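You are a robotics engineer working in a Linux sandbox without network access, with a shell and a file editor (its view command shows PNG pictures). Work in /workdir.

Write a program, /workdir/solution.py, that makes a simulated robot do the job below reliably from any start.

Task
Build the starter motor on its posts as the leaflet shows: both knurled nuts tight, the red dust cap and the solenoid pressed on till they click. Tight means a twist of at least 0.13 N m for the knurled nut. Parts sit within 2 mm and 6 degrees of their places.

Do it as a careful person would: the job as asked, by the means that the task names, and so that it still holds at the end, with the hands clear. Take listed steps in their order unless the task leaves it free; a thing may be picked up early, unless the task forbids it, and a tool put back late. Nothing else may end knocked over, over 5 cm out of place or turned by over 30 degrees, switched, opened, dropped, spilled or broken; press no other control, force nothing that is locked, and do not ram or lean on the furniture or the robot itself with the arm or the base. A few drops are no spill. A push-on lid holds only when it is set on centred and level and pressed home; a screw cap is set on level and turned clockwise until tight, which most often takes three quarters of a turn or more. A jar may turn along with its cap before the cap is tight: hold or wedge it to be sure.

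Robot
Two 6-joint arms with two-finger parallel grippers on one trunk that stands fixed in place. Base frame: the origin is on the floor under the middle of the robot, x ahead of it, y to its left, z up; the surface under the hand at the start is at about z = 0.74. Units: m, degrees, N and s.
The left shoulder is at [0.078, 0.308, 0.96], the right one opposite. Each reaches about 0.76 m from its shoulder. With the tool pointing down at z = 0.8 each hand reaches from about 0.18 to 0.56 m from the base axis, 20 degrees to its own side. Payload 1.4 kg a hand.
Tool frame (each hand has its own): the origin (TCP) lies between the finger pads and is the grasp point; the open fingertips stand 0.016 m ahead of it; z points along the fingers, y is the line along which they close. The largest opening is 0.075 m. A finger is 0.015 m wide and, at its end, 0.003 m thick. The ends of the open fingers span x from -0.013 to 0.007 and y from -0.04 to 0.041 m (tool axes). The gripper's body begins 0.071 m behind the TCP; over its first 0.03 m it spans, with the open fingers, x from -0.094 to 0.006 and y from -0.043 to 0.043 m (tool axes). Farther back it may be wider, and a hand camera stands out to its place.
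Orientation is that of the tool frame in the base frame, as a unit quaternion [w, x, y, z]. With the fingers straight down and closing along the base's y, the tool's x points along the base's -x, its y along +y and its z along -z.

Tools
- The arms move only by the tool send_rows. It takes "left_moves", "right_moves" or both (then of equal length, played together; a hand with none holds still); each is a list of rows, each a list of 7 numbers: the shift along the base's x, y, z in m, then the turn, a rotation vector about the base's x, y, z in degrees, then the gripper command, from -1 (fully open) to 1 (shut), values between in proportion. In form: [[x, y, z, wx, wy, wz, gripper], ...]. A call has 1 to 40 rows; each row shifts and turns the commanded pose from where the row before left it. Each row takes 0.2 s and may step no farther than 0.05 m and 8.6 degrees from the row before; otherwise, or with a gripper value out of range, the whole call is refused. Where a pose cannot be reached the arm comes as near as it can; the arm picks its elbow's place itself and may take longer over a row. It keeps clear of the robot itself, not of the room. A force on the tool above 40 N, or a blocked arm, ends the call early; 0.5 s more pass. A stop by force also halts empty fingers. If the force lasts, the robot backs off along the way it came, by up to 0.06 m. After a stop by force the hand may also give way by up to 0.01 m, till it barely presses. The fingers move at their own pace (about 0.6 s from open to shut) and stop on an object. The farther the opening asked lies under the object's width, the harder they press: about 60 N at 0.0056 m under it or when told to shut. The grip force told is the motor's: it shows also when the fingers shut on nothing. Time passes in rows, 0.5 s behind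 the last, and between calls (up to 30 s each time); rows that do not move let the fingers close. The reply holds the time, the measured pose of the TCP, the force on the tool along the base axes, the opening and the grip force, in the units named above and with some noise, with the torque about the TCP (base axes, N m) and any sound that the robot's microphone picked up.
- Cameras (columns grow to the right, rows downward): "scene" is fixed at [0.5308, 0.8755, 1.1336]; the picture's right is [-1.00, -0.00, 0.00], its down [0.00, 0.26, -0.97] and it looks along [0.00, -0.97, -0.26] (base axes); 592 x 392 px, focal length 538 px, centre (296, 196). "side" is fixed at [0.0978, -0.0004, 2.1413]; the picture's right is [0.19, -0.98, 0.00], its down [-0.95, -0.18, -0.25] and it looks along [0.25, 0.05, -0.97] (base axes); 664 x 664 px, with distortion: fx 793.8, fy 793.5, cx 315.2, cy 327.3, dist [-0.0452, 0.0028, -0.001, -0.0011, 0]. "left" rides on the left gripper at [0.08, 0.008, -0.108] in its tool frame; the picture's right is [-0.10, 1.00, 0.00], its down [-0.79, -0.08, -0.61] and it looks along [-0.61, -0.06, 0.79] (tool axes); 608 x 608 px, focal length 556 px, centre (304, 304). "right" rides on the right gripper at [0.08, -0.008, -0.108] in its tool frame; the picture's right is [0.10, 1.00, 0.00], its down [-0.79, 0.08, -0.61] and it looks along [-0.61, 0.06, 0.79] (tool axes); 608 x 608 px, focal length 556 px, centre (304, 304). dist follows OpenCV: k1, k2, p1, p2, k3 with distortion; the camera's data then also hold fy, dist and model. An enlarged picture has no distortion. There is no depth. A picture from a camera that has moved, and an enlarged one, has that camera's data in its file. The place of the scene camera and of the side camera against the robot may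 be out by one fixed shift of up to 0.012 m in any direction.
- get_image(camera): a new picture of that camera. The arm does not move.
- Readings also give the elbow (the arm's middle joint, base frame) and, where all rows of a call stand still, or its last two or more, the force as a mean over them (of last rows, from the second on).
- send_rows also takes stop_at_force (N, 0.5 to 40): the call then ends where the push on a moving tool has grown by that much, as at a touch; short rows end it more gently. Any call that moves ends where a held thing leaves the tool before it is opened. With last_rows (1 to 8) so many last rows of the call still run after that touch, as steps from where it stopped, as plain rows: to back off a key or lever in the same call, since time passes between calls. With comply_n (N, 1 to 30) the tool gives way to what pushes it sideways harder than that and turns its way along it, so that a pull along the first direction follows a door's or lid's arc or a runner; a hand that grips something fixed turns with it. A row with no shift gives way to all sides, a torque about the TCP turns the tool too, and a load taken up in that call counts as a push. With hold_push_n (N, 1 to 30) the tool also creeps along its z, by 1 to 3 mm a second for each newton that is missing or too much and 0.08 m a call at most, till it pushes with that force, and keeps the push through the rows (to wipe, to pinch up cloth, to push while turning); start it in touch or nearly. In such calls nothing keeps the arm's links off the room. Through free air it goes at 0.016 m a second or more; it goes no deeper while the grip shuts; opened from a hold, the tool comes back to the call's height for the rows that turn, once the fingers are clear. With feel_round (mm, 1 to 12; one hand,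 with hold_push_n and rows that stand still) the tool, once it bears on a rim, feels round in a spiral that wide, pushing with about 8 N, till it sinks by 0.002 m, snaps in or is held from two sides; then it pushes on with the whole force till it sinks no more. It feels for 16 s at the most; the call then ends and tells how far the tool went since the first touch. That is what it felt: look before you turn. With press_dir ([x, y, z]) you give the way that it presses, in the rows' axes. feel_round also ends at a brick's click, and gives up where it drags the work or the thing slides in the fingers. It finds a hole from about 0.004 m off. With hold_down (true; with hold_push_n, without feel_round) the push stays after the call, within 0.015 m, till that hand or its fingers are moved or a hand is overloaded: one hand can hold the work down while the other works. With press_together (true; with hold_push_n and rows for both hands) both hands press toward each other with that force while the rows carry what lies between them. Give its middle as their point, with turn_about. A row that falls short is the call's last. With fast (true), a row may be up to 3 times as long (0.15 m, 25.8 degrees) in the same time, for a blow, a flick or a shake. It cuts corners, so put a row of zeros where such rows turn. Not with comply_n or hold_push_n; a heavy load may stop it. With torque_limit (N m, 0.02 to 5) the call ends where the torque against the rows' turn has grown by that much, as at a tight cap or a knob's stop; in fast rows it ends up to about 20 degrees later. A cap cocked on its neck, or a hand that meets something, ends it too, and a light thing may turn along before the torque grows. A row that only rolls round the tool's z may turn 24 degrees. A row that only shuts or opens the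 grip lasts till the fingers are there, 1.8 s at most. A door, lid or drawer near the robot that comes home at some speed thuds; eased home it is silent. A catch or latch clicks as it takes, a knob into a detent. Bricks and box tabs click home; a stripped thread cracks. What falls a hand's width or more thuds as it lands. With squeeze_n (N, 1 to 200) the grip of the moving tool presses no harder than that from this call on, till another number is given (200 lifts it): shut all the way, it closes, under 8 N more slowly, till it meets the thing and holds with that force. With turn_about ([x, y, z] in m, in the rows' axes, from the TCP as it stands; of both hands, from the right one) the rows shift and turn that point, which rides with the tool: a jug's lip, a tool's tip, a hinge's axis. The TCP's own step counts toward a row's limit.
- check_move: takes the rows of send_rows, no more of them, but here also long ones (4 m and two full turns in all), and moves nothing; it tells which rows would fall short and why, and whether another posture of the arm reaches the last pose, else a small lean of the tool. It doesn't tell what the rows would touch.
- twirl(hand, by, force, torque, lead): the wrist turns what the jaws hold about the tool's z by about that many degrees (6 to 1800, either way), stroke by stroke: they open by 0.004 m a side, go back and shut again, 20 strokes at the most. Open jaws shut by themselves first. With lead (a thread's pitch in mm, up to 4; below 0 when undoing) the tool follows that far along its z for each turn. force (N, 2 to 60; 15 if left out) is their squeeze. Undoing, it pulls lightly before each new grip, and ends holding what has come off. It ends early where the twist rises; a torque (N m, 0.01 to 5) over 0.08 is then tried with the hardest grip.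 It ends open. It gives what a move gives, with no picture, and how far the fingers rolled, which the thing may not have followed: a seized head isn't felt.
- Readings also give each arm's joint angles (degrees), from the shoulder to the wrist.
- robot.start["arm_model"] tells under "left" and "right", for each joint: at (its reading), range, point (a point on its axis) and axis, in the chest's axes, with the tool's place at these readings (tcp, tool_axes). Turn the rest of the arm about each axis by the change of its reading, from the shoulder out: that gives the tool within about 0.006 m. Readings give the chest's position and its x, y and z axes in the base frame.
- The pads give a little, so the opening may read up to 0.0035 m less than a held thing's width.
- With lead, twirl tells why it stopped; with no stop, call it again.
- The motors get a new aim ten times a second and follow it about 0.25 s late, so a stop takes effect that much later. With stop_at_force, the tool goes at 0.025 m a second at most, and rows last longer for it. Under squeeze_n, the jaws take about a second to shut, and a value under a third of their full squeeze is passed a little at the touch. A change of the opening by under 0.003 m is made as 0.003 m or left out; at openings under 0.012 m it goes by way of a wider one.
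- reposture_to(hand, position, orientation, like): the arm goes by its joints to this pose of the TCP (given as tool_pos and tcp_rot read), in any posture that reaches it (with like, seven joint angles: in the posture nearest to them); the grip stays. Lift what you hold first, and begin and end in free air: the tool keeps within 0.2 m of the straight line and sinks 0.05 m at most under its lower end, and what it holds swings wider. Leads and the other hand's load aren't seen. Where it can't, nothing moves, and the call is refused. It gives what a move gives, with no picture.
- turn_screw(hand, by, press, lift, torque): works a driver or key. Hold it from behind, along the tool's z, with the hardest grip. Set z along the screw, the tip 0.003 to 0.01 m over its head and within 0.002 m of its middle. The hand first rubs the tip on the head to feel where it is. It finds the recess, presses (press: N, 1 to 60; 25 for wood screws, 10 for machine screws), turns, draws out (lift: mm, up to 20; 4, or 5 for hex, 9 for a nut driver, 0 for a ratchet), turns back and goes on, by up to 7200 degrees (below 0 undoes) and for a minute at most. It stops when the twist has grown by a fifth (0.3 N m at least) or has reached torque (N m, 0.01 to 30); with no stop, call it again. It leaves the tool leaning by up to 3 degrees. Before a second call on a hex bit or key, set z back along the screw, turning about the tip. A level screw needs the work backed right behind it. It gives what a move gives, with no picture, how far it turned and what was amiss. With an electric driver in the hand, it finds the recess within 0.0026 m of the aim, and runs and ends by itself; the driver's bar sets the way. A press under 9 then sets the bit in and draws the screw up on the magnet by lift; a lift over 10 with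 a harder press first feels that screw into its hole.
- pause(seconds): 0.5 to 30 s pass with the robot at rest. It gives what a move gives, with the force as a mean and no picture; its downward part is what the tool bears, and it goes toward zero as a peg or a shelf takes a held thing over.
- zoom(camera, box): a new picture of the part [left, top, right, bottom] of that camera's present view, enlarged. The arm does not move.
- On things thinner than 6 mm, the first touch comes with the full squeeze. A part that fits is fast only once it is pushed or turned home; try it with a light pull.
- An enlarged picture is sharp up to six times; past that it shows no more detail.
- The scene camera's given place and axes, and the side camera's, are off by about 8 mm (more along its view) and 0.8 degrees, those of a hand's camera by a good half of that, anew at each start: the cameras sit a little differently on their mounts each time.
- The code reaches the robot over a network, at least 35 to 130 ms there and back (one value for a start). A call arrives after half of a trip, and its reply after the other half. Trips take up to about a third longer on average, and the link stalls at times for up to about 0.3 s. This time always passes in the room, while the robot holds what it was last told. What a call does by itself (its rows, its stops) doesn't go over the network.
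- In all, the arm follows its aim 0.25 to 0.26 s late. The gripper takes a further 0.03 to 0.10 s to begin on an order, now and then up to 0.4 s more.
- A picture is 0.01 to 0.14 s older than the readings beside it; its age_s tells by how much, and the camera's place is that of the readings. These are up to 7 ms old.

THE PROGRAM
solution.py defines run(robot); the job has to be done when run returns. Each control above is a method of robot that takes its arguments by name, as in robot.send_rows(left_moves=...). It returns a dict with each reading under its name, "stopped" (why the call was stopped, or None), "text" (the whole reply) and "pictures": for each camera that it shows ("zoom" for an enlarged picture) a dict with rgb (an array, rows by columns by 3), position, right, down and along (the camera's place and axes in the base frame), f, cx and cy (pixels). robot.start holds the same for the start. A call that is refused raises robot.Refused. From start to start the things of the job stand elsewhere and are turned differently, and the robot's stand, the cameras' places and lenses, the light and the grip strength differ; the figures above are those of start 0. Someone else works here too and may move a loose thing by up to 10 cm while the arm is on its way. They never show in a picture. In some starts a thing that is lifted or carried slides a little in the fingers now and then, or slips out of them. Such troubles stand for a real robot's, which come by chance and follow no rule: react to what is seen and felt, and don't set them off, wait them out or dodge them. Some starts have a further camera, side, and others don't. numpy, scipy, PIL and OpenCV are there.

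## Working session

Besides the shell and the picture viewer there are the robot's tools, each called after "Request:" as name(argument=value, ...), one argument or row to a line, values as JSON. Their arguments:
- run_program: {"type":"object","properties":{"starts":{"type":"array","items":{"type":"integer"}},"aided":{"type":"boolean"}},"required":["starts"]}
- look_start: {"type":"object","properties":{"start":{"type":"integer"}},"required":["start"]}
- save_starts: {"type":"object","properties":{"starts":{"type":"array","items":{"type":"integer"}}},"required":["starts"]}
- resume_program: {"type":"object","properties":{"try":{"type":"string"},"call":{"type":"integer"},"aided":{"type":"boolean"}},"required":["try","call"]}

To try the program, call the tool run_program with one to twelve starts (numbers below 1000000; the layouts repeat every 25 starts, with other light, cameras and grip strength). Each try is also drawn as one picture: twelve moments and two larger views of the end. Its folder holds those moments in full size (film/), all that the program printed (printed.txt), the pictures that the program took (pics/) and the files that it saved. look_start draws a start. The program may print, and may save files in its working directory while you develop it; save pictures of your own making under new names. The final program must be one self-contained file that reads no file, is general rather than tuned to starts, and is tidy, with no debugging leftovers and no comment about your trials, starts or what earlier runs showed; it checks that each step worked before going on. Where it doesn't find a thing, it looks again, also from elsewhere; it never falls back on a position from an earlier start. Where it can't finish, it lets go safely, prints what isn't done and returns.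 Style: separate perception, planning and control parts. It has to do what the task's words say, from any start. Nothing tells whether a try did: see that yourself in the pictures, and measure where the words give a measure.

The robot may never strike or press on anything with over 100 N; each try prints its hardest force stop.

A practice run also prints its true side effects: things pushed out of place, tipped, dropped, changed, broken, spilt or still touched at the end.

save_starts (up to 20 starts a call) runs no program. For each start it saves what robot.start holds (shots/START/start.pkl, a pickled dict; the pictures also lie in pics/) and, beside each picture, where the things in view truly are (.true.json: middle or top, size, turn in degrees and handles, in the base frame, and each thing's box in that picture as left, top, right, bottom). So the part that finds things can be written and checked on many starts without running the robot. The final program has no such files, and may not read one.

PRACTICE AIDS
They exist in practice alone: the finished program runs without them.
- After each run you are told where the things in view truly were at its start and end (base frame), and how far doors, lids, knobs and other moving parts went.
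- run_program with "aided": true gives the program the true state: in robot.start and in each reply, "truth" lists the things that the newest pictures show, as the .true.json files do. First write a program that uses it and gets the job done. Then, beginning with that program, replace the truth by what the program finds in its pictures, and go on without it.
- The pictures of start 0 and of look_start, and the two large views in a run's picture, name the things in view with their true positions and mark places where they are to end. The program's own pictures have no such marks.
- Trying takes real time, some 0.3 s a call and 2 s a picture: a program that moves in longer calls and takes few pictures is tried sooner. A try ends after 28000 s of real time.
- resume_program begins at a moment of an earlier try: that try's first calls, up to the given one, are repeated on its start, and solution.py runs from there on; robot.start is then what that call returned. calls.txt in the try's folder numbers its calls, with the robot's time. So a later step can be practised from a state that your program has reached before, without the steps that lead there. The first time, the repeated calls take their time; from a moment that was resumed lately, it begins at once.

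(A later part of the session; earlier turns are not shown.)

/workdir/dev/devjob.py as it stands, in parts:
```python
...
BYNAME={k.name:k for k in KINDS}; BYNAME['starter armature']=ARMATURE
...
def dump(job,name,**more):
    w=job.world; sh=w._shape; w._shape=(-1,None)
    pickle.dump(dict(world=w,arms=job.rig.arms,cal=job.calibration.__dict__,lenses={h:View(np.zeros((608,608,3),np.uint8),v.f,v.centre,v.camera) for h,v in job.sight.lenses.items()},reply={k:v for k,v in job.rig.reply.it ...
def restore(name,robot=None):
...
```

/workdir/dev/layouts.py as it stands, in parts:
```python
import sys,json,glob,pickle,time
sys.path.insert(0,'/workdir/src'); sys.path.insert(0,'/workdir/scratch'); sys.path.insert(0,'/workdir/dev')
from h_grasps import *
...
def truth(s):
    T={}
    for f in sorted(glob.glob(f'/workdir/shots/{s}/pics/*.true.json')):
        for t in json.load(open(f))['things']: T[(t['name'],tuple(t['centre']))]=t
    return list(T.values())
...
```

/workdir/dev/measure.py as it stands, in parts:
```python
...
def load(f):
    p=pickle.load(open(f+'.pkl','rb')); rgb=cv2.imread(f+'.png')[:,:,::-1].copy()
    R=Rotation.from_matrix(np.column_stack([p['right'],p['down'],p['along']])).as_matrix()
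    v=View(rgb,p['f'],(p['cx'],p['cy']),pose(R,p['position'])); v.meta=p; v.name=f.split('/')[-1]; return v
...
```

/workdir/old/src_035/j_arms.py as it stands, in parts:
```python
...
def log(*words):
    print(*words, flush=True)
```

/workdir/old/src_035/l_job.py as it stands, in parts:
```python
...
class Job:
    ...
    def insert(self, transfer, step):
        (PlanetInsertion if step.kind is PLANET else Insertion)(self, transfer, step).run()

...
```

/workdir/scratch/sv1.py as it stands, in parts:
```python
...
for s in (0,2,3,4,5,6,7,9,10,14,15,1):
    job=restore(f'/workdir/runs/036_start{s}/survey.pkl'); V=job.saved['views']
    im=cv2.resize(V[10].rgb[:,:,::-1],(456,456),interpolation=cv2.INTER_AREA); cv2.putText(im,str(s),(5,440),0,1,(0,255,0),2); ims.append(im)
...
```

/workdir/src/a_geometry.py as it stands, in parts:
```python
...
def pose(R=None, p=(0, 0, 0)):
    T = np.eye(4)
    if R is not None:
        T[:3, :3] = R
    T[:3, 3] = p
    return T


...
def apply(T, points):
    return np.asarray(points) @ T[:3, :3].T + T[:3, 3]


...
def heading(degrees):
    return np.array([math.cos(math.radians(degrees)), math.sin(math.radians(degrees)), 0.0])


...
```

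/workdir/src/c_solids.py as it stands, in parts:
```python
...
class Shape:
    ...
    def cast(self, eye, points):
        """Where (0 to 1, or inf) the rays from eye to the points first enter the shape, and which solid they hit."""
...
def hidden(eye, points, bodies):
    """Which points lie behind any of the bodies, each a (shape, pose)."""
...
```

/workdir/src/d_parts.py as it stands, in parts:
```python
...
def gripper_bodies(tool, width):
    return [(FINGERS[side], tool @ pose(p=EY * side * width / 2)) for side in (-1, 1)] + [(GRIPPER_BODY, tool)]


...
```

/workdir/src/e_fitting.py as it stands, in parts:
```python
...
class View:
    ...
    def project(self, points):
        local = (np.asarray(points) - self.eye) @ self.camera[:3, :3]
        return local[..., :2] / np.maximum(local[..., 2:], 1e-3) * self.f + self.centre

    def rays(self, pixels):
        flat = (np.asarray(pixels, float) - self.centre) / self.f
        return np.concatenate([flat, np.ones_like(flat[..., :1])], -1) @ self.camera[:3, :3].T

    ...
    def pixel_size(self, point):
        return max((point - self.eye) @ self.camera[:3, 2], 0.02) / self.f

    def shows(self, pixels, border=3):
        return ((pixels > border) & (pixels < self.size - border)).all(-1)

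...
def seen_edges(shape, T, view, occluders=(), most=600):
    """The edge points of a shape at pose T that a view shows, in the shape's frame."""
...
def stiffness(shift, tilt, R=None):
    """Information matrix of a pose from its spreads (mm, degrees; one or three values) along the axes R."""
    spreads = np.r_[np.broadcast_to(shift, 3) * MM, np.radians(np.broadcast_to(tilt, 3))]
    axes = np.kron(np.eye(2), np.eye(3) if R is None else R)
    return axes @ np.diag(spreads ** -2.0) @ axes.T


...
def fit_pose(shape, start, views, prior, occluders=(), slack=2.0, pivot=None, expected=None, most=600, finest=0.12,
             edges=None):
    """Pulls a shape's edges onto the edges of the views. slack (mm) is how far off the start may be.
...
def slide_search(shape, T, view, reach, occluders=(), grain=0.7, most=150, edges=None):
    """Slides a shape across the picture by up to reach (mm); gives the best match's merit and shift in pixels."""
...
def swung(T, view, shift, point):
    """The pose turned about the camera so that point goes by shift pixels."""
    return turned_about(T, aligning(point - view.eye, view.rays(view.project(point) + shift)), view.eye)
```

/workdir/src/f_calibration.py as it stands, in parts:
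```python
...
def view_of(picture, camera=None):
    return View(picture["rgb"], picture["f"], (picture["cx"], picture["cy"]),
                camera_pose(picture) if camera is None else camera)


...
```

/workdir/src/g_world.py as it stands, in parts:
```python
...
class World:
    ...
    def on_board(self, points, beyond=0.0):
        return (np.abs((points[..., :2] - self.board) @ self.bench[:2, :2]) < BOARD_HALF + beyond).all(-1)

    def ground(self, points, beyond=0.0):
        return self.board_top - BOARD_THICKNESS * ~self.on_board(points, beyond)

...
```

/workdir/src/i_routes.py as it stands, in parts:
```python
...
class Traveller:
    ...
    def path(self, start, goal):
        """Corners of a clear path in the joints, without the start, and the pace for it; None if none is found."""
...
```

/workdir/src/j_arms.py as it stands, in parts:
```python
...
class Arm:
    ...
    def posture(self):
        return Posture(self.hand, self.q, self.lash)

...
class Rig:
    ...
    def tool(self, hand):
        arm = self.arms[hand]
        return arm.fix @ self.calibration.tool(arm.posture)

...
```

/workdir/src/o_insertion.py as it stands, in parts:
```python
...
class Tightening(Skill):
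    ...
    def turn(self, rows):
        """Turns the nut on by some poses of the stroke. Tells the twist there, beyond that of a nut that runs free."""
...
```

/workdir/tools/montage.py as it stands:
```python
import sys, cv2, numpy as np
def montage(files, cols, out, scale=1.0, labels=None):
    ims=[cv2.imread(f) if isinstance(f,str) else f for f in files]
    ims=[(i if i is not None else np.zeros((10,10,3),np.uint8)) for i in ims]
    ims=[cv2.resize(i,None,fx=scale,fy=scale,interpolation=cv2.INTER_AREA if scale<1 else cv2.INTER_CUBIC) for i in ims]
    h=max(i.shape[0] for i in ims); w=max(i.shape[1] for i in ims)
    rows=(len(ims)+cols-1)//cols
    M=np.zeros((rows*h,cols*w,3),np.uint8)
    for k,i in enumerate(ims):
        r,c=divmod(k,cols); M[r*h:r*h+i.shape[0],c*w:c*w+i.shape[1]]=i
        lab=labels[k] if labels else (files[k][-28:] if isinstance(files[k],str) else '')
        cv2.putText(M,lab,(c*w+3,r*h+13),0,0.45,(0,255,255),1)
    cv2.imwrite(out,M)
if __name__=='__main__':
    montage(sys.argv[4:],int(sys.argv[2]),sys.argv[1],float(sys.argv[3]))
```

View /workdir/scratch/m.jpg

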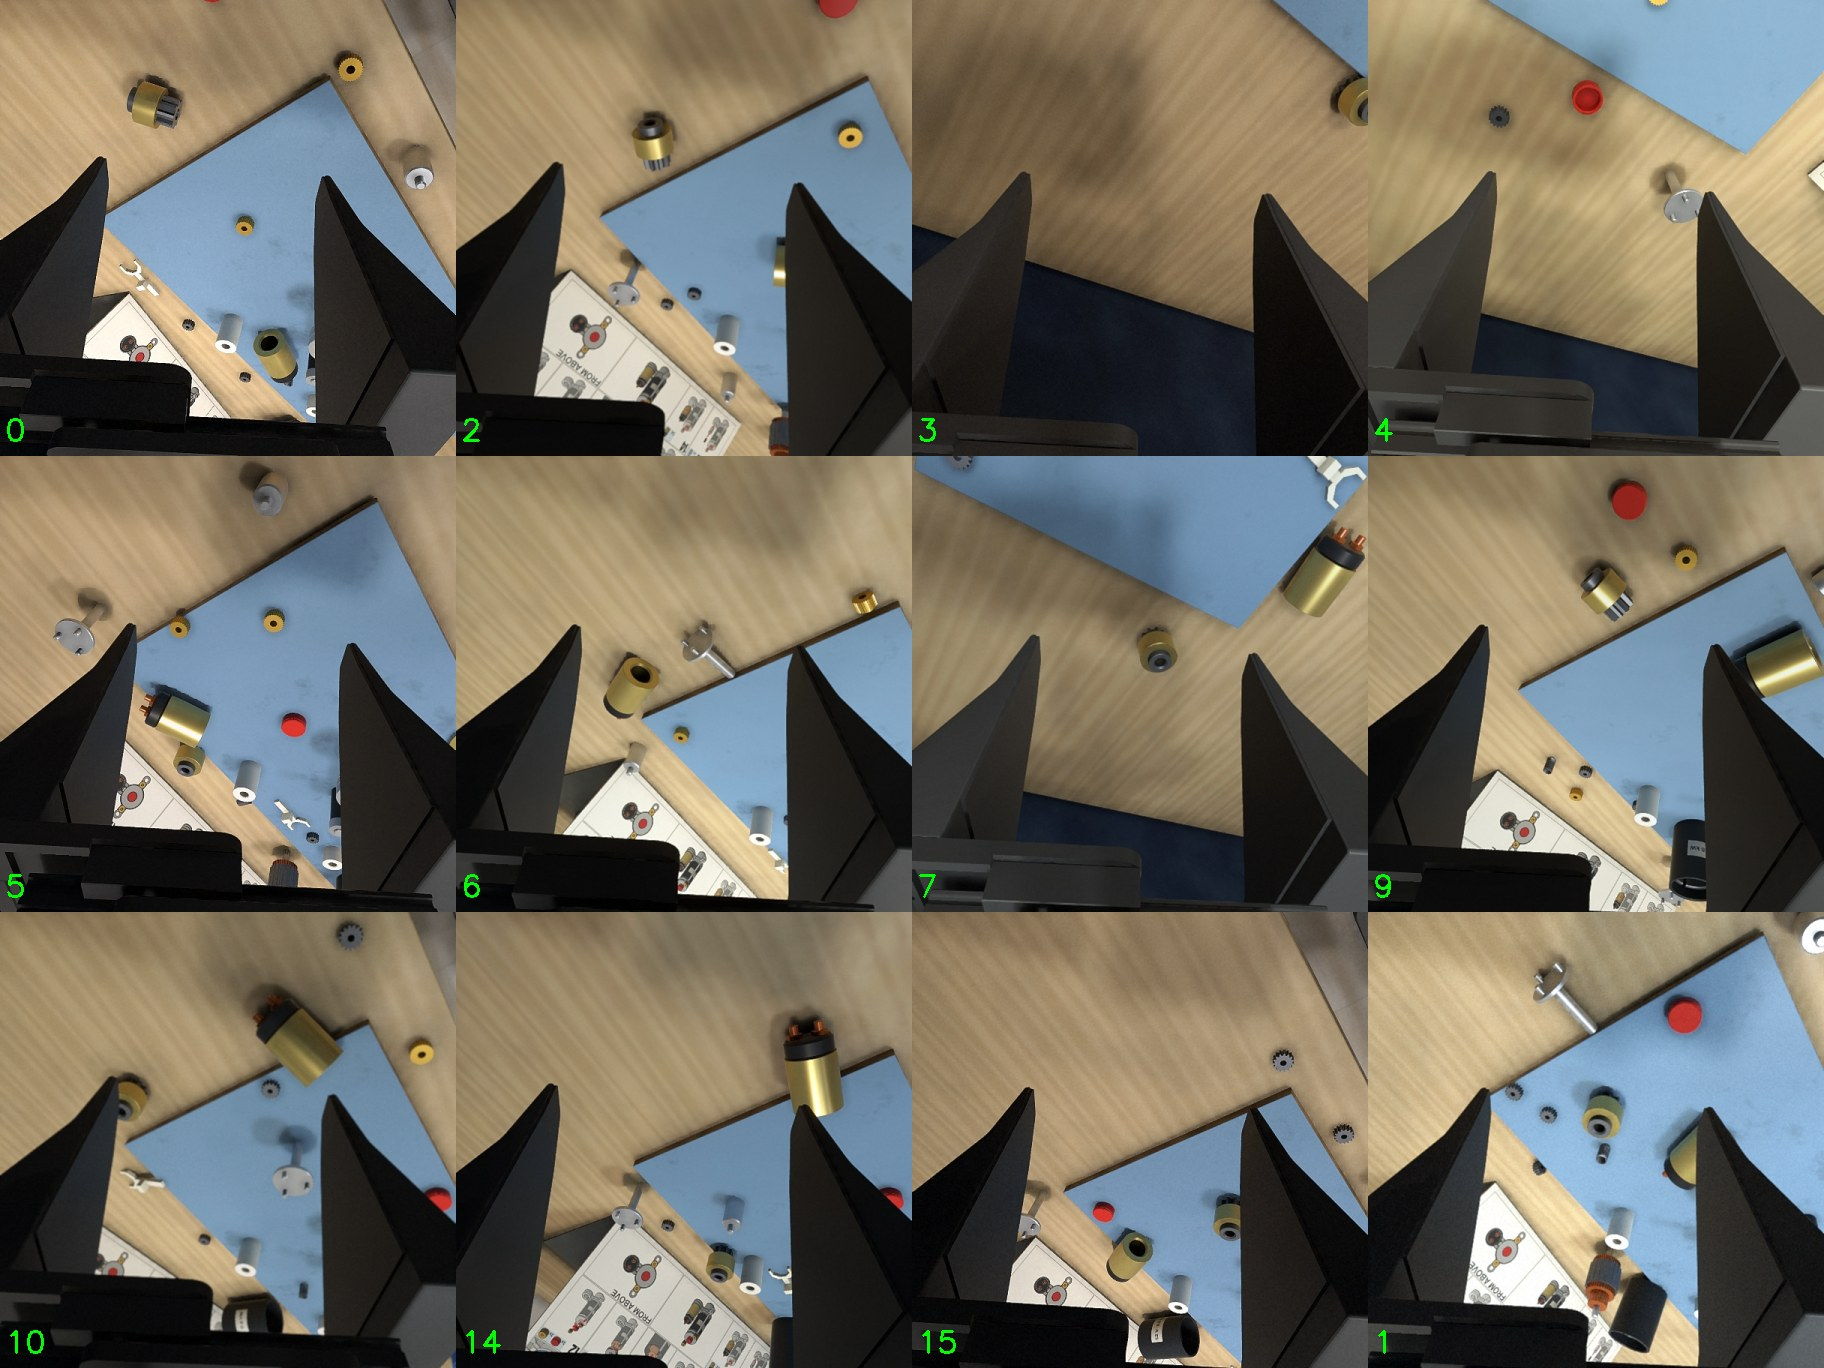

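```bash
cd /workdir && cat > scratch/sv2.py <<'E'
import sys; sys.path.insert(0,'/workdir/dev')
import os; os.chdir('/workdir/scratch')
from devjob import *
from layouts import truth
def tints(v):
    im=np.log(cv2.GaussianBlur(v.rgb,(0,0),0.8).astype(np.float32)+12)
    return np.dstack([im[...,0]-im[...,1],im[...,2]-im[...,1],im.mean(2)])
def samp(im,px): return im[np.clip(px[:,1].astype(int),0,607),np.clip(px[:,0].astype(int),0,607)]
data={}
for s in (0,1,2,3,4,5,6,7,9,10,14,15):
    job=restore(f'/workdir/runs/036_start{s}/survey.pkl'); V=job.saved['views']; w=job.world
    for v in V: v.hands=gripper_bodies(job.calibration.tool(v.posture),.075); v.t=tints(v)
    g=np.stack(np.meshgrid(np.arange(.25,.7,.01),np.arange(-.45,.45,.01)),-1).reshape(-1,2); g=np.c_[g,w.ground(g)]
    ref={}
    for h in HANDS:
        acc={'board':[],'wood':[]}
        for v in V:
            if v.posture.hand!=h: continue
            px=v.project(g); ok=v.shows(px)&~hidden(v.eye,g,v.hands)
            acc['board'].append(samp(v.t,px[ok&w.on_board(g,-.02)])); acc['wood'].append(samp(v.t,px[ok&~w.on_board(g,.02)]))
            if s==1: print('   ',h,[np.median(a[-1],0) for a in acc.values()])
        acc={k:np.vstack(a) for k,a in acc.items()}; m={k:np.median(a,0) for k,a in acc.items()}
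        ref[h]=(m['board']+m['wood'])/2; print(s,h,ref[h],m['board']-m['wood'])
        for k in acc: data.setdefault(k,[]).append(acc[k][::8]-ref[h])
    for t in truth(s):
        k=BYNAME.get(t['name'])
        if k is None or t['tilt']>1: continue
        R=turn(EZ,t['yaw']+(90 if k in(BRACKET,CARRIER) else 45 if k is BRUSH_PLATE else 0)); T=pose(R,np.array(t['centre'])-R@k.shape.middle)
        for v in V:
            if len(seen_edges(k.shape,T,v,(),100)[0])<25: continue
            m,sh=slide_search(k.shape,T,v,9); f=fit_pose(k.shape,swung(T,v,sh,apply(T,k.shape.middle)),[v],stiffness((4,4,.5),(1,1,3)),slack=2)
            if f.score<.55: continue
            c=apply(f.T,k.shape.middle); px=v.project(c)+np.random.uniform(-1,1,(300,2))*k.shape.radius/v.pixel_size(c)
            P=v.eye+v.rays(px); b=inv(f.T); d,i=k.shape.cast(apply(b,v.eye),apply(b,P)); ok=np.isfinite(d)&v.shows(px); ok[ok]=~hidden(v.eye,P[ok],v.hands)
            for p in set(k.shape.paints):
                sel=ok&(np.array(k.shape.paints)[i]==p); data.setdefault(k.name+':'+p,[]).append(samp(v.t,px[sel])-ref[v.posture.hand])
data={k:np.vstack(a) for k,a in data.items()}; pickle.dump(data,open('paints.pkl','wb'))
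tiles=[]
for k,a in sorted(data.items()):
    print(k,len(a),*[np.percentile(a[:,i],(10,50,90)) for i in range(3)])
    im=np.full((300,300,3),255,np.uint8); cv2.line(im,(150,0),(150,300),(200,200,200)); cv2.line(im,(0,150),(300,150),(200,200,200))
    for name,dat in (('board',data['board']),('wood',data['wood']),(k,a)):
        for p in dat[np.random.permutation(len(dat))[:1200]]: cv2.circle(im,(int(150+p[0]*130),int(150-p[1]*130)),0,(190,190,190) if name!=k else (int(np.clip(-p[2]*200,0,255)),0,int(np.clip(255+p[2]*200,0,255))),-1)
    cv2.putText(im,k,(3,14),0,.5,(0,0,0)); tiles.append(im)
while len(tiles)%6: tiles.append(tiles[0]*0)
cv2.imwrite('m.png',np.vstack([np.hstack(tiles[i:i+6]) for i in range(0,len(tiles),6)]))
E
time python3 scratch/sv2.py; grep -rh -i "leaflet" runs/039*/*.txt runs/036_start1/*.txt 2>/dev/null | head -3; ls runs/036_start1; ls runs/009_start1/ph | grep -i -E "frame" 
```

```text
0 left [-0.047 -0.036  5.05 ] [-0.334  0.387 -0.111]
0 right [-0.024 -0.045  5.143] [-0.328  0.39  -0.038]
    left [array([-0.205,  0.133,  5.103], dtype=float32), array([ 0.125, -0.264,  5.231], dtype=float32)]
    left [array([-0.191,  0.128,  5.186], dtype=float32), array([ 0.073, -0.132,  5.105], dtype=float32)]
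    left [array([-0.203,  0.131,  5.148], dtype=float32), array([ 0.121, -0.263,  5.272], dtype=float32)]
    left [array([-0.204,  0.14 ,  5.119], dtype=float32), array([ 0.12 , -0.248,  5.129], dtype=float32)]
    left [array([-0.195,  0.124,  5.069], dtype=float32), array([ 0.119, -0.258,  5.295], dtype=float32)]
    left [array([-0.18,  0.12,  5.12], dtype=float32), array([ 0.124, -0.261,  5.115], dtype=float32)]
    left [array([-0.176,  0.108,  4.999], dtype=float32), array([ 0.12 , -0.253,  5.27 ], dtype=float32)]
    left [array([-0.196,  0.118,  5.054], dtype=float32), array([ 0.112, -0.244,  5.323], dtype=float32)]
    left [array([-0.203,  0.132,  5.218], dtype=float32), array([ 0.108, -0.242,  5.395], dtype=float32)]
1 left [-0.042 -0.06   5.192] [-0.315  0.381 -0.15 ]
    right [array([-0.224,  0.165,  5.099], dtype=float32), array([-0.013, -0.01 ,  5.238], dtype=float32)]
    right [array([-0.214,  0.161,  5.195], dtype=float32), array([ 0.091, -0.205,  5.084], dtype=float32)]
    right [array([-0.227,  0.166,  5.306], dtype=float32), array([ 0.094, -0.23 ,  5.389], dtype=float32)]
    right [array([-0.231,  0.169,  5.267], dtype=float32), array([ 0.097, -0.217,  5.256], dtype=float32)]
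    right [array([-0.222,  0.164,  5.202], dtype=float32), array([ 0.098, -0.233,  5.287], dtype=float32)]
    right [array([-0.227,  0.17 ,  5.222], dtype=float32), array([ 0.09 , -0.224,  5.277], dtype=float32)]
    right [array([-0.256,  0.187,  4.946], dtype=float32), array([ 0.104, -0.243,  5.266], dtype=float32)]
    right [array([-0.224,  0.164,  5.247], dtype=float32), array([ 0.103, -0.237,  5.219], dtype=float32)]
    right [array([-0.224,  0.165,  5.209], dtype=float32), array([ 0.091, -0.208,  5.216], dtype=float32)]
1 right [-0.064 -0.031  5.233] [-0.32   0.393 -0.031]
2 left [-0.055 -0.03   5.06 ] [-0.337  0.4   -0.126]
2 right [-0.037 -0.058  5.01 ] [-0.332  0.399 -0.053]
3 left [-0.045 -0.057  5.045] [-0.338  0.411  0.007]
3 right [-0.015 -0.067  4.93 ] [-0.346  0.423  0.078]
4 left [-0.031 -0.071  5.024] [-0.334  0.405 -0.142]
4 right [-0.052 -0.074  5.155] [-0.33   0.408 -0.01 ]
5 left [-0.063 -0.021  4.898] [-0.341  0.407 -0.145]
5 right [-0.027 -0.035  5.082] [-0.333  0.396 -0.016]
6 left [-0.048 -0.073  5.233] [-0.326  0.392 -0.133]
6 right [-0.056 -0.048  5.113] [-0.328  0.395 -0.023]
7 left [-0.011 -0.071  4.922] [-0.342  0.402 -0.149]
7 right [-0.069 -0.028  5.016] [-0.344  0.409  0.024]
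9 left [-0.057 -0.038  5.207] [-0.314  0.387 -0.147]
9 right [-0.055 -0.05   5.14 ] [-0.325  0.396 -0.082]
10 left [-0.097 -0.021  5.034] [-0.34   0.396 -0.075]
10 right [-0.048 -0.05   4.943] [-0.334  0.394 -0.009]
14 left [-0.031 -0.025  5.14 ] [-0.323  0.381 -0.057]
14 right [-0.057 -0.032  4.886] [-0.333  0.389 -0.064]
15 left [-0.014 -0.047  5.027] [-0.339  0.4   -0.042]
15 right [-0.032 -0.036  4.948] [-0.334  0.401  0.04 ]
armature:copper 1513 [0.278 0.602 0.718] [-0.539 -0.427 -0.071] [-1.228 -0.778 -0.387]
armature:dark 1470 [-0.086  0.028  0.164] [-0.104  0.088  0.193] [-1.014 -0.807 -0.604]
armature:steel 212 [0.034 0.11  0.41 ] [-0.225 -0.002  0.087] [-0.936 -0.424  0.055]
board 16152 [-0.187 -0.165  0.037] [0.045 0.198 0.216] [-0.583 -0.03   0.115]
brush plate:black 497 [0.021 0.23  0.625] [-0.421 -0.101  0.094] [-1.618 -0.994 -0.443]
brush plate:brass 3122 [0.194 0.303 0.757] [-0.799 -0.634 -0.267] [-1.067 -0.397 -0.137]
brush plate:brown 8646 [0.411 0.741 0.796] [-0.358 -0.279  0.02 ] [-0.78  -0.529 -0.341]
end bracket:steel 3956 [-0.086  0.035  0.056] [0.027 0.049 0.169] [-0.588 -0.005  0.189]
field frame:black 4107 [-0.12  -0.022  0.087] [0.002 0.101 0.185] [-1.644 -1.31  -0.564]
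gear cover plate:brass 5910 [0.046 0.153 0.182] [-0.474 -0.424 -0.19 ] [-0.743 -0.206  0.289]
knurled nut:brass 12957 [0.048 0.246 0.347] [-0.78  -0.622 -0.103] [-0.905 -0.508 -0.113]
pinion drive:brass 4048 [-0.006  0.151  0.237] [-0.516 -0.384 -0.166] [-0.655 -0.401 -0.088]
pinion drive:dark 2477 [-0.106  0.039  0.156] [-0.243  0.041  0.159] [-1.432 -0.698 -0.181]
planet carrier:steel 2098 [0.008 0.043 0.134] [-0.115  0.035  0.083] [-0.405 -0.036  0.246]
planet gear:dark 25193 [-0.137  0.023  0.144] [-0.119  0.079  0.208] [-1.082 -0.483 -0.145]
return spring:dark 5974 [-0.126 -0.01   0.11 ] [-0.038  0.116  0.194] [-1.098 -0.66  -0.188]
ring gear:blue 6084 [-0.593 -0.45  -0.215] [0.423 0.605 0.78 ] [-1.269 -0.659 -0.29 ]
shift fork:white 2300 [-0.027  0.047  0.075] [-0.069 -0.011  0.072] [-0.218  0.232  0.48 ]
solenoid plunger:steel 3521 [-0.137  0.078  0.172] [-0.19  -0.008  0.204] [-0.421 -0.166  0.11 ]
wood 11414 [0.037 0.167 0.185] [-0.23  -0.2    0.042] [-0.783  0.031  0.21 ]
calls.txt
film
film.png
notes.txt
pics
printed.txt
solution.py
survey.pkl
field_frame9_left0.pkl
field_frame9_left0.png
field_frame9_left0_full.pkl
field_frame9_left0_full.png
field_frame9_left1.pkl
field_frame9_left1.png
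field_frame9_left1_full.pkl
field_frame9_left1_full.png
field_frame9_left2.pkl
field_frame9_left2.png
field_frame9_left2_full.pkl
field_frame9_left2_full.png
real	0m56.462s
user	0m50.714s
sys	0m1.789s
```

View /workdir/scratch/m.png

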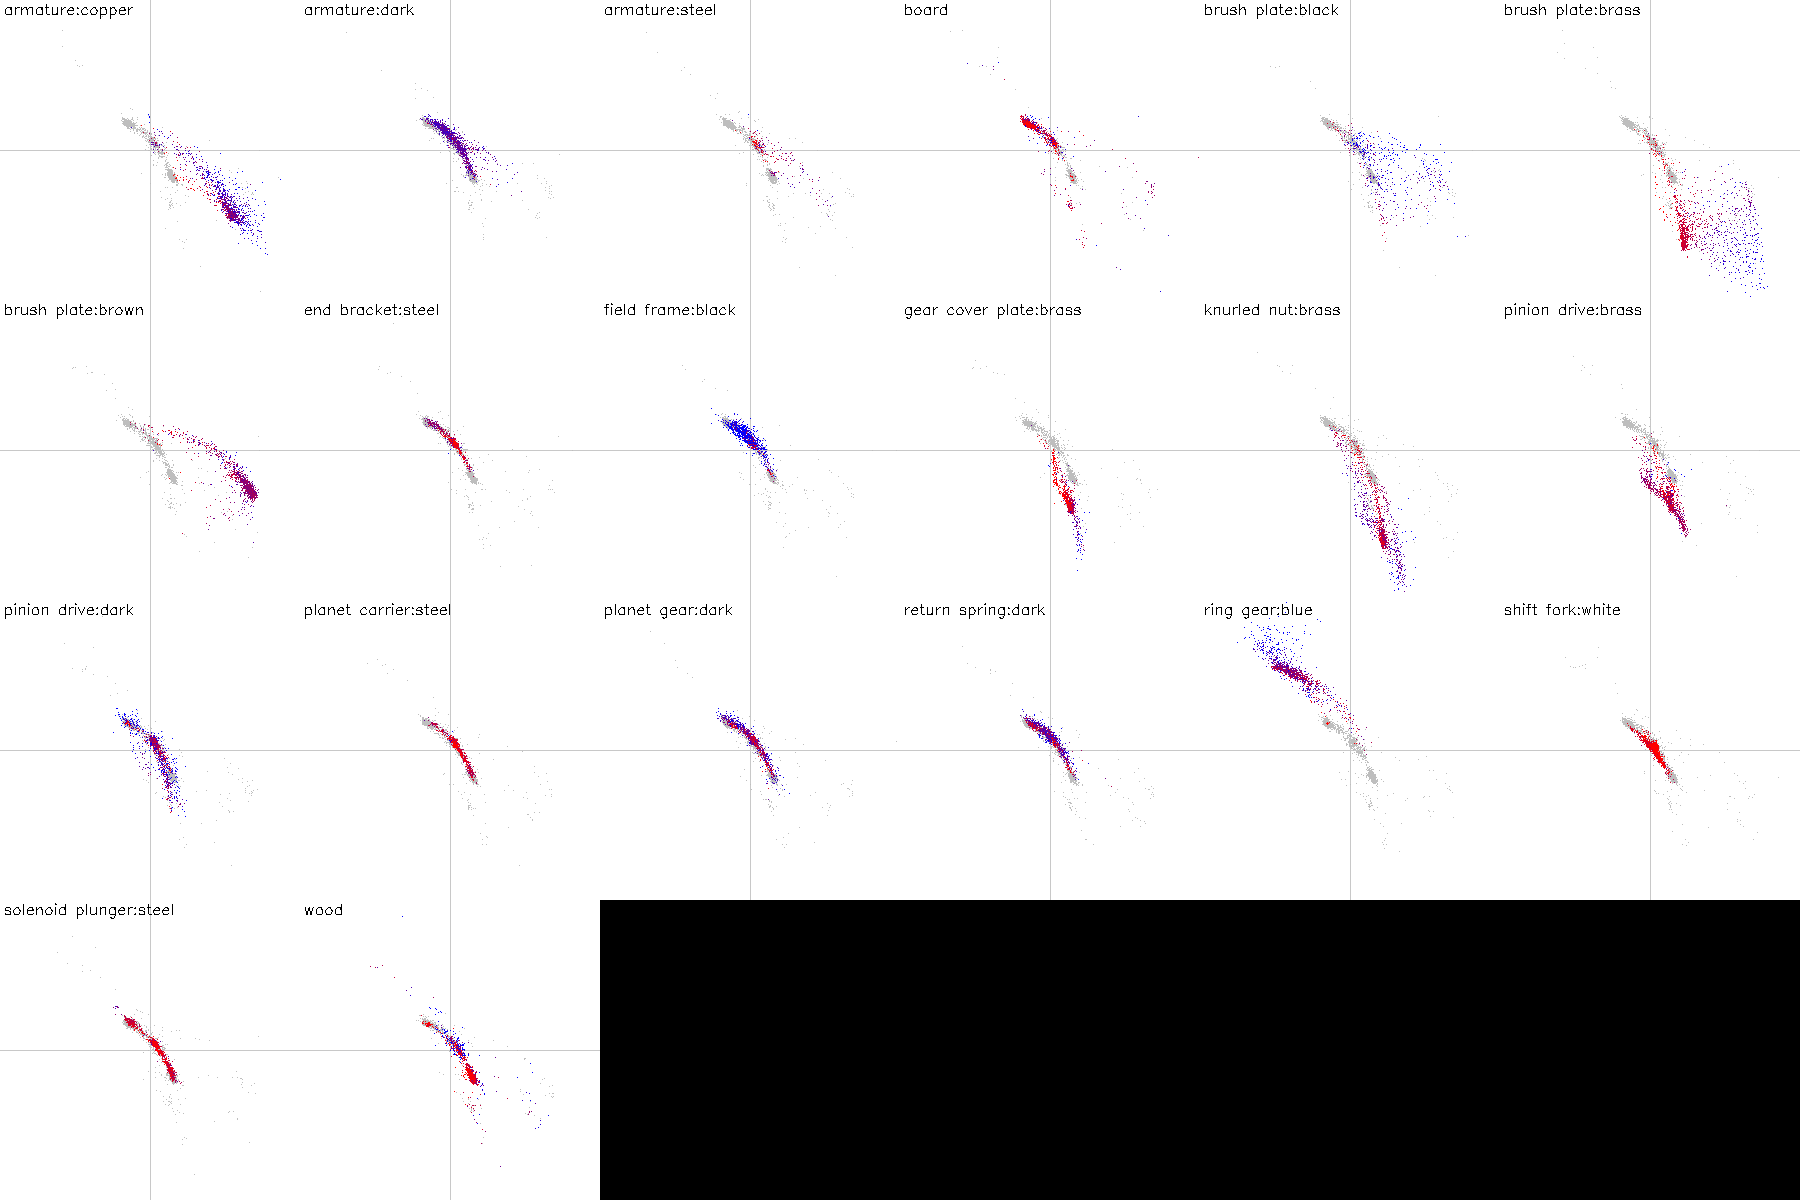

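```bash
cd /workdir && python3 tools/montage.py scratch/m.jpg 3 1 runs/009_start1/ph/field_frame9_left0.png runs/009_start1/ph/field_frame9_left1.png runs/009_start1/ph/field_frame9_left2.png; ls runs/009_start1/ph | sed 's/_full//; s/\..*//' | sort -u | tr '\n' ' '; python3 - <<'E'
import cv2,numpy as np,glob,os
ims=[]
for s in range(25):
    f=f'/workdir/shots/{s}/pics/000_side.png'
    if not os.path.exists(f): continue
    im=cv2.resize(cv2.imread(f),(480,480),interpolation=cv2.INTER_AREA)[:340]; cv2.putText(im,str(s),(5,30),0,1,(0,255,0),2); ims.append(im)
print(len(ims))
while len(ims)%4: ims.append(ims[0]*0)
cv2.imwrite('/workdir/scratch/m2.jpg',np.vstack([np.hstack(ims[i:i+4]) for i in range(0,len(ims),4)]),[1,88])
E
```

```text
brush_plate10_left0 brush_plate10_left1 brush_plate10_left2 cap_right0 cap_right1 cap_right2 end_bracket11_left0 end_bracket11_left1 end_bracket11_left2 field_frame9_left0 field_frame9_left1 field_frame9_left2 gear_cover_plate7_left0 gear_cover_plate7_left1 gear_cover_plate7_left2 housing_left0 housing_left1 housing_left2 housing_left3 housing_right0 housing_right1 housing_right2 housing_right3 housingb_left0 housingb_left1 housingb_left2 housingb_left3 housingb_right0 housingb_right1 housingb_right2 housingb_right3 knurled_nut14_right0 knurled_nut14_right1 knurled_nut14_right2 pinion_drive0_right0 pinion_drive0_right1 pinion_drive0_right2 planet_carrier3_right0 planet_carrier3_right1 planet_carrier3_right2 planet_gear4_right0 planet_gear4_right1 planet_gear4_right2 planet_gear5_right0 planet_gear5_right1 planet_gear5_right2 return_spring13_right0 return_spring13_right1 return_spring13_right2 ring_gear2_left0 ring_gear2_left1 ring_gear2_left2 shift_fork1_left0 shift_fork1_left1 shift_fork1_left2 solenoid_right0 solenoid_right1 solenoid_right2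 starter_armature8_right0 starter_armature8_right1 starter_armature8_right2 25
```

View /workdir/scratch/m.jpg

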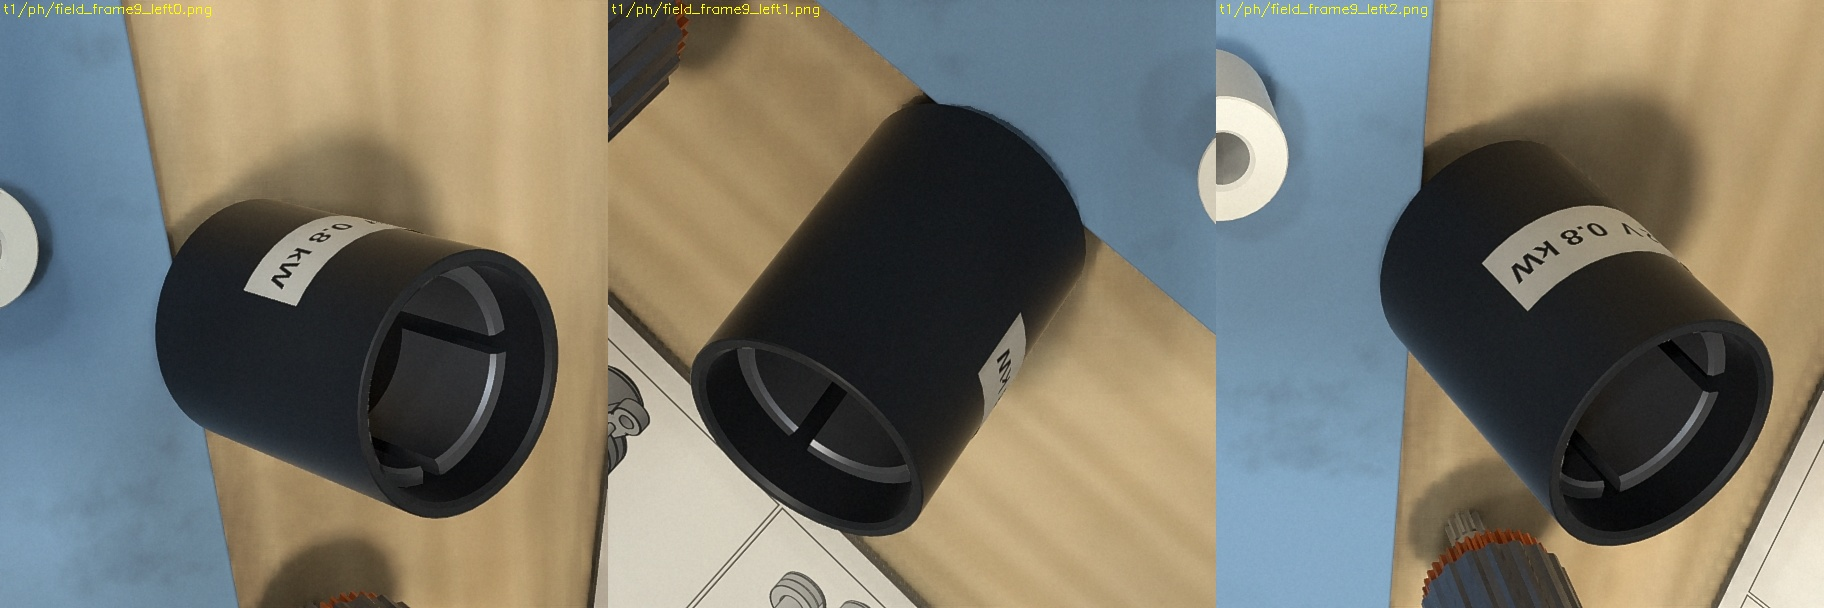

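View /workdir/scratch/m2.jpg

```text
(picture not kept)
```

```bash
cd /workdir && cat > scratch/sv3.py <<'E'
import sys; sys.path.insert(0,'/workdir/dev')
import os; os.chdir('/workdir/scratch')
from devjob import *
from layouts import truth
rows=[]
def unwrap(v,T,r=30.1):
    a,z=np.meshgrid(np.radians(np.arange(-180,180,.5)),np.arange(80,0,-.4)); n=np.dstack([np.cos(a),np.sin(a),0*a])
    P=apply(T,(n*r+np.dstack([0*a,0*a,z]))*MM); px=(v.project(P)-.5).astype(np.float32)
    im=cv2.remap(v.rgb,px[...,0],px[...,1],cv2.INTER_LINEAR); im[((v.eye-P)*(n@T[:3,:3].T)).sum(2)<0]=60; return im[:,:,::-1]
for k in (0,2):
    p=pickle.load(open(f'/workdir/runs/009_start1/ph/field_frame9_left{k}.pkl','rb')); v=view_of(p)
    best=None
    for az in range(0,360,45):
        R=turn(heading(az),14)@turn(EZ,178); T=pose(R,np.array([.631,.083,.786])-R@FRAME.shape.middle)
        m,sh=slide_search(FRAME.shape,T,v,40,grain=1.2); f=fit_pose(FRAME.shape,swung(T,v,sh,apply(T,FRAME.shape.middle)),[v],stiffness(30,(15,15,.1),T[:3,:3]),slack=6)
        if best is None or f.score>best.score: best=f
    print(best.score); rows.append(unwrap(v,best.T))
cv2.imwrite('m.png',cv2.resize(np.vstack(rows),None,fx=2,fy=2))
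for s in range(25):
    print(s,[(t['name'][-8:],t['foot_top_z'][0],t['tilt']) for t in truth(s) if t['name'] in('starter armature','planet carrier','field frame')],[(t['name'],t['centre'],t['size'],t['yaw'],t['tilt']) for t in truth(s) if t['name'] not in BYNAME])
E
python3 scratch/sv3.py; cat start0/pics/000_scene.json | head -c 600; ls start0 start0/pics
```

```text
{"position": [0.5308, 0.8755, 1.1336], "right": [-1.0, -0.0001, 0.0], "down": [0.0, 0.2608, -0.9654], "along": [0.0001, -0.9654, -0.2608], "f": 538.5, "cx": 296.0, "cy": 196.0, "age_s": 0.033}start0:
pics

start0/pics:
000_left.json
000_left.png
000_right.json
000_right.png
000_scene.json
000_scene.png
000_side.json
000_side.pngTraceback (most recent call last):
  File "/workdir/scratch/sv3.py", line 11, in <module>
    p=pickle.load(open(f'/workdir/runs/009_start1/ph/field_frame9_left{k}.pkl','rb')); v=view_of(p)
                                                                                         ~~~~~~~^^^
  File "/workdir/src/f_calibration.py", line 15, in view_of
    return View(picture["rgb"], picture["f"], (picture["cx"], picture["cy"]),
                ~~~~~~~^^^^^^^
KeyError: 'rgb'
```

View /workdir/scratch/m.png

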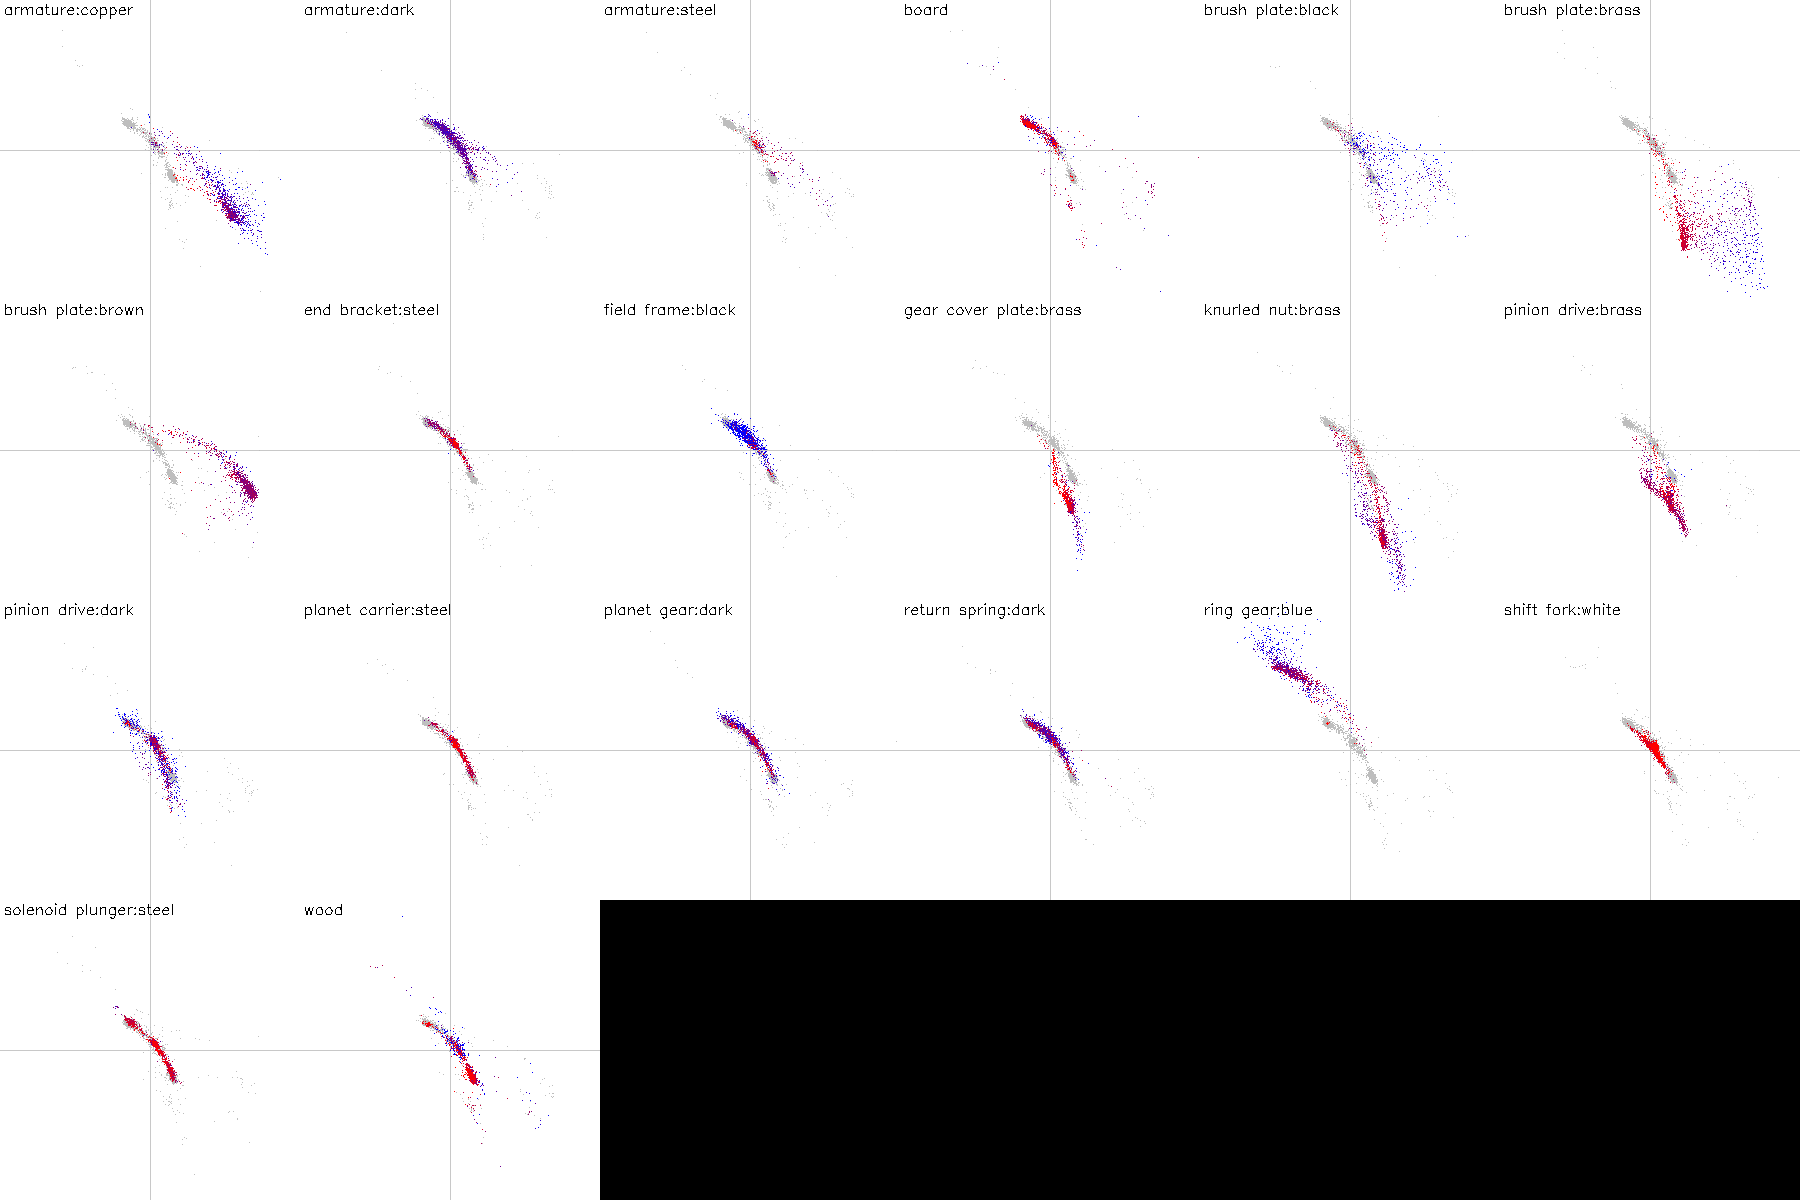

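```bash
cd /workdir && sed -i "s|; v=view_of(p)|; p['rgb']=cv2.imread(f'/workdir/runs/009_start1/ph/field_frame9_left{k}.png')[:,:,::-1].copy(); v=view_of(p)|" scratch/sv3.py && python3 scratch/sv3.py && grep -rh -i -o ".\{0,20\}leaflet.\{0,200\}" runs/0*/*.txt runs/0*/*.json 2>/dev/null | head -3
```

```text
0.8747712434971296
0.8679431314260867
0 [(' carrier', 0.74, 0), ('armature', 0.74, 0), ('ld frame', 0.735, 90)] []
1 [(' carrier', 0.719, 76), ('armature', 0.74, 0), ('ld frame', 0.74, 14)] []
2 [(' carrier', 0.74, 0), ('armature', 0.752, 0), ('ld frame', 0.737, 15)] []
3 [(' carrier', 0.752, 0), ('armature', 0.74, 0), ('ld frame', 0.739, 13)] []
4 [(' carrier', 0.74, 0), ('armature', 0.752, 0), ('ld frame', 0.752, 0)] []
5 [(' carrier', 0.74, 0), ('armature', 0.74, 0), ('ld frame', 0.752, 0)] []
6 [(' carrier', 0.721, 76), ('armature', 0.752, 0), ('ld frame', 0.737, 13)] []
7 [(' carrier', 0.752, 0), ('armature', 0.74, 0), ('ld frame', 0.752, 0)] []
8 [(' carrier', 0.74, 0), ('armature', 0.752, 0), ('ld frame', 0.74, 14)] []
9 [(' carrier', 0.74, 0), ('armature', 0.752, 0), ('ld frame', 0.752, 0)] []
10 [(' carrier', 0.752, 0), ('armature', 0.752, 0), ('ld frame', 0.727, 90)] []
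11 [(' carrier', 0.752, 0), ('armature', 0.74, 0), ('ld frame', 0.737, 15)] []
12 [(' carrier', 0.752, 0), ('armature', 0.74, 0), ('ld frame', 0.752, 0)] []
13 [(' carrier', 0.74, 0), ('armature', 0.752, 0), ('ld frame', 0.738, 15)] []
14 [(' carrier', 0.74, 0), ('armature', 0.74, 0), ('ld frame', 0.752, 0)] []
15 [(' carrier', 0.74, 0), ('armature', 0.74, 0), ('ld frame', 0.735, 90)] []
16 [(' carrier', 0.74, 0), ('armature', 0.752, 0), ('ld frame', 0.752, 0)] []
17 [(' carrier', 0.74, 0), ('armature', 0.752, 0), ('ld frame', 0.752, 0)] []
18 [(' carrier', 0.752, 0), ('armature', 0.74, 0), ('ld frame', 0.74, 0)] []
19 [(' carrier', 0.74, 0), ('armature', 0.74, 0), ('ld frame', 0.752, 0)] []
20 [(' carrier', 0.74, 0), ('armature', 0.74, 0), ('ld frame', 0.74, 14)] []
21 [(' carrier', 0.74, 0), ('armature', 0.752, 0), ('ld frame', 0.74, 0)] []
22 [(' carrier', 0.74, 0), ('armature', 0.752, 0), ('ld frame', 0.735, 90)] []
23 [(' carrier', 0.74, 0), ('armature', 0.74, 0), ('ld frame', 0.735, 90)] []
24 [(' carrier', 0.74, 0), ('armature', 0.74, 0), ('ld frame', 0.752, 0)] []
```

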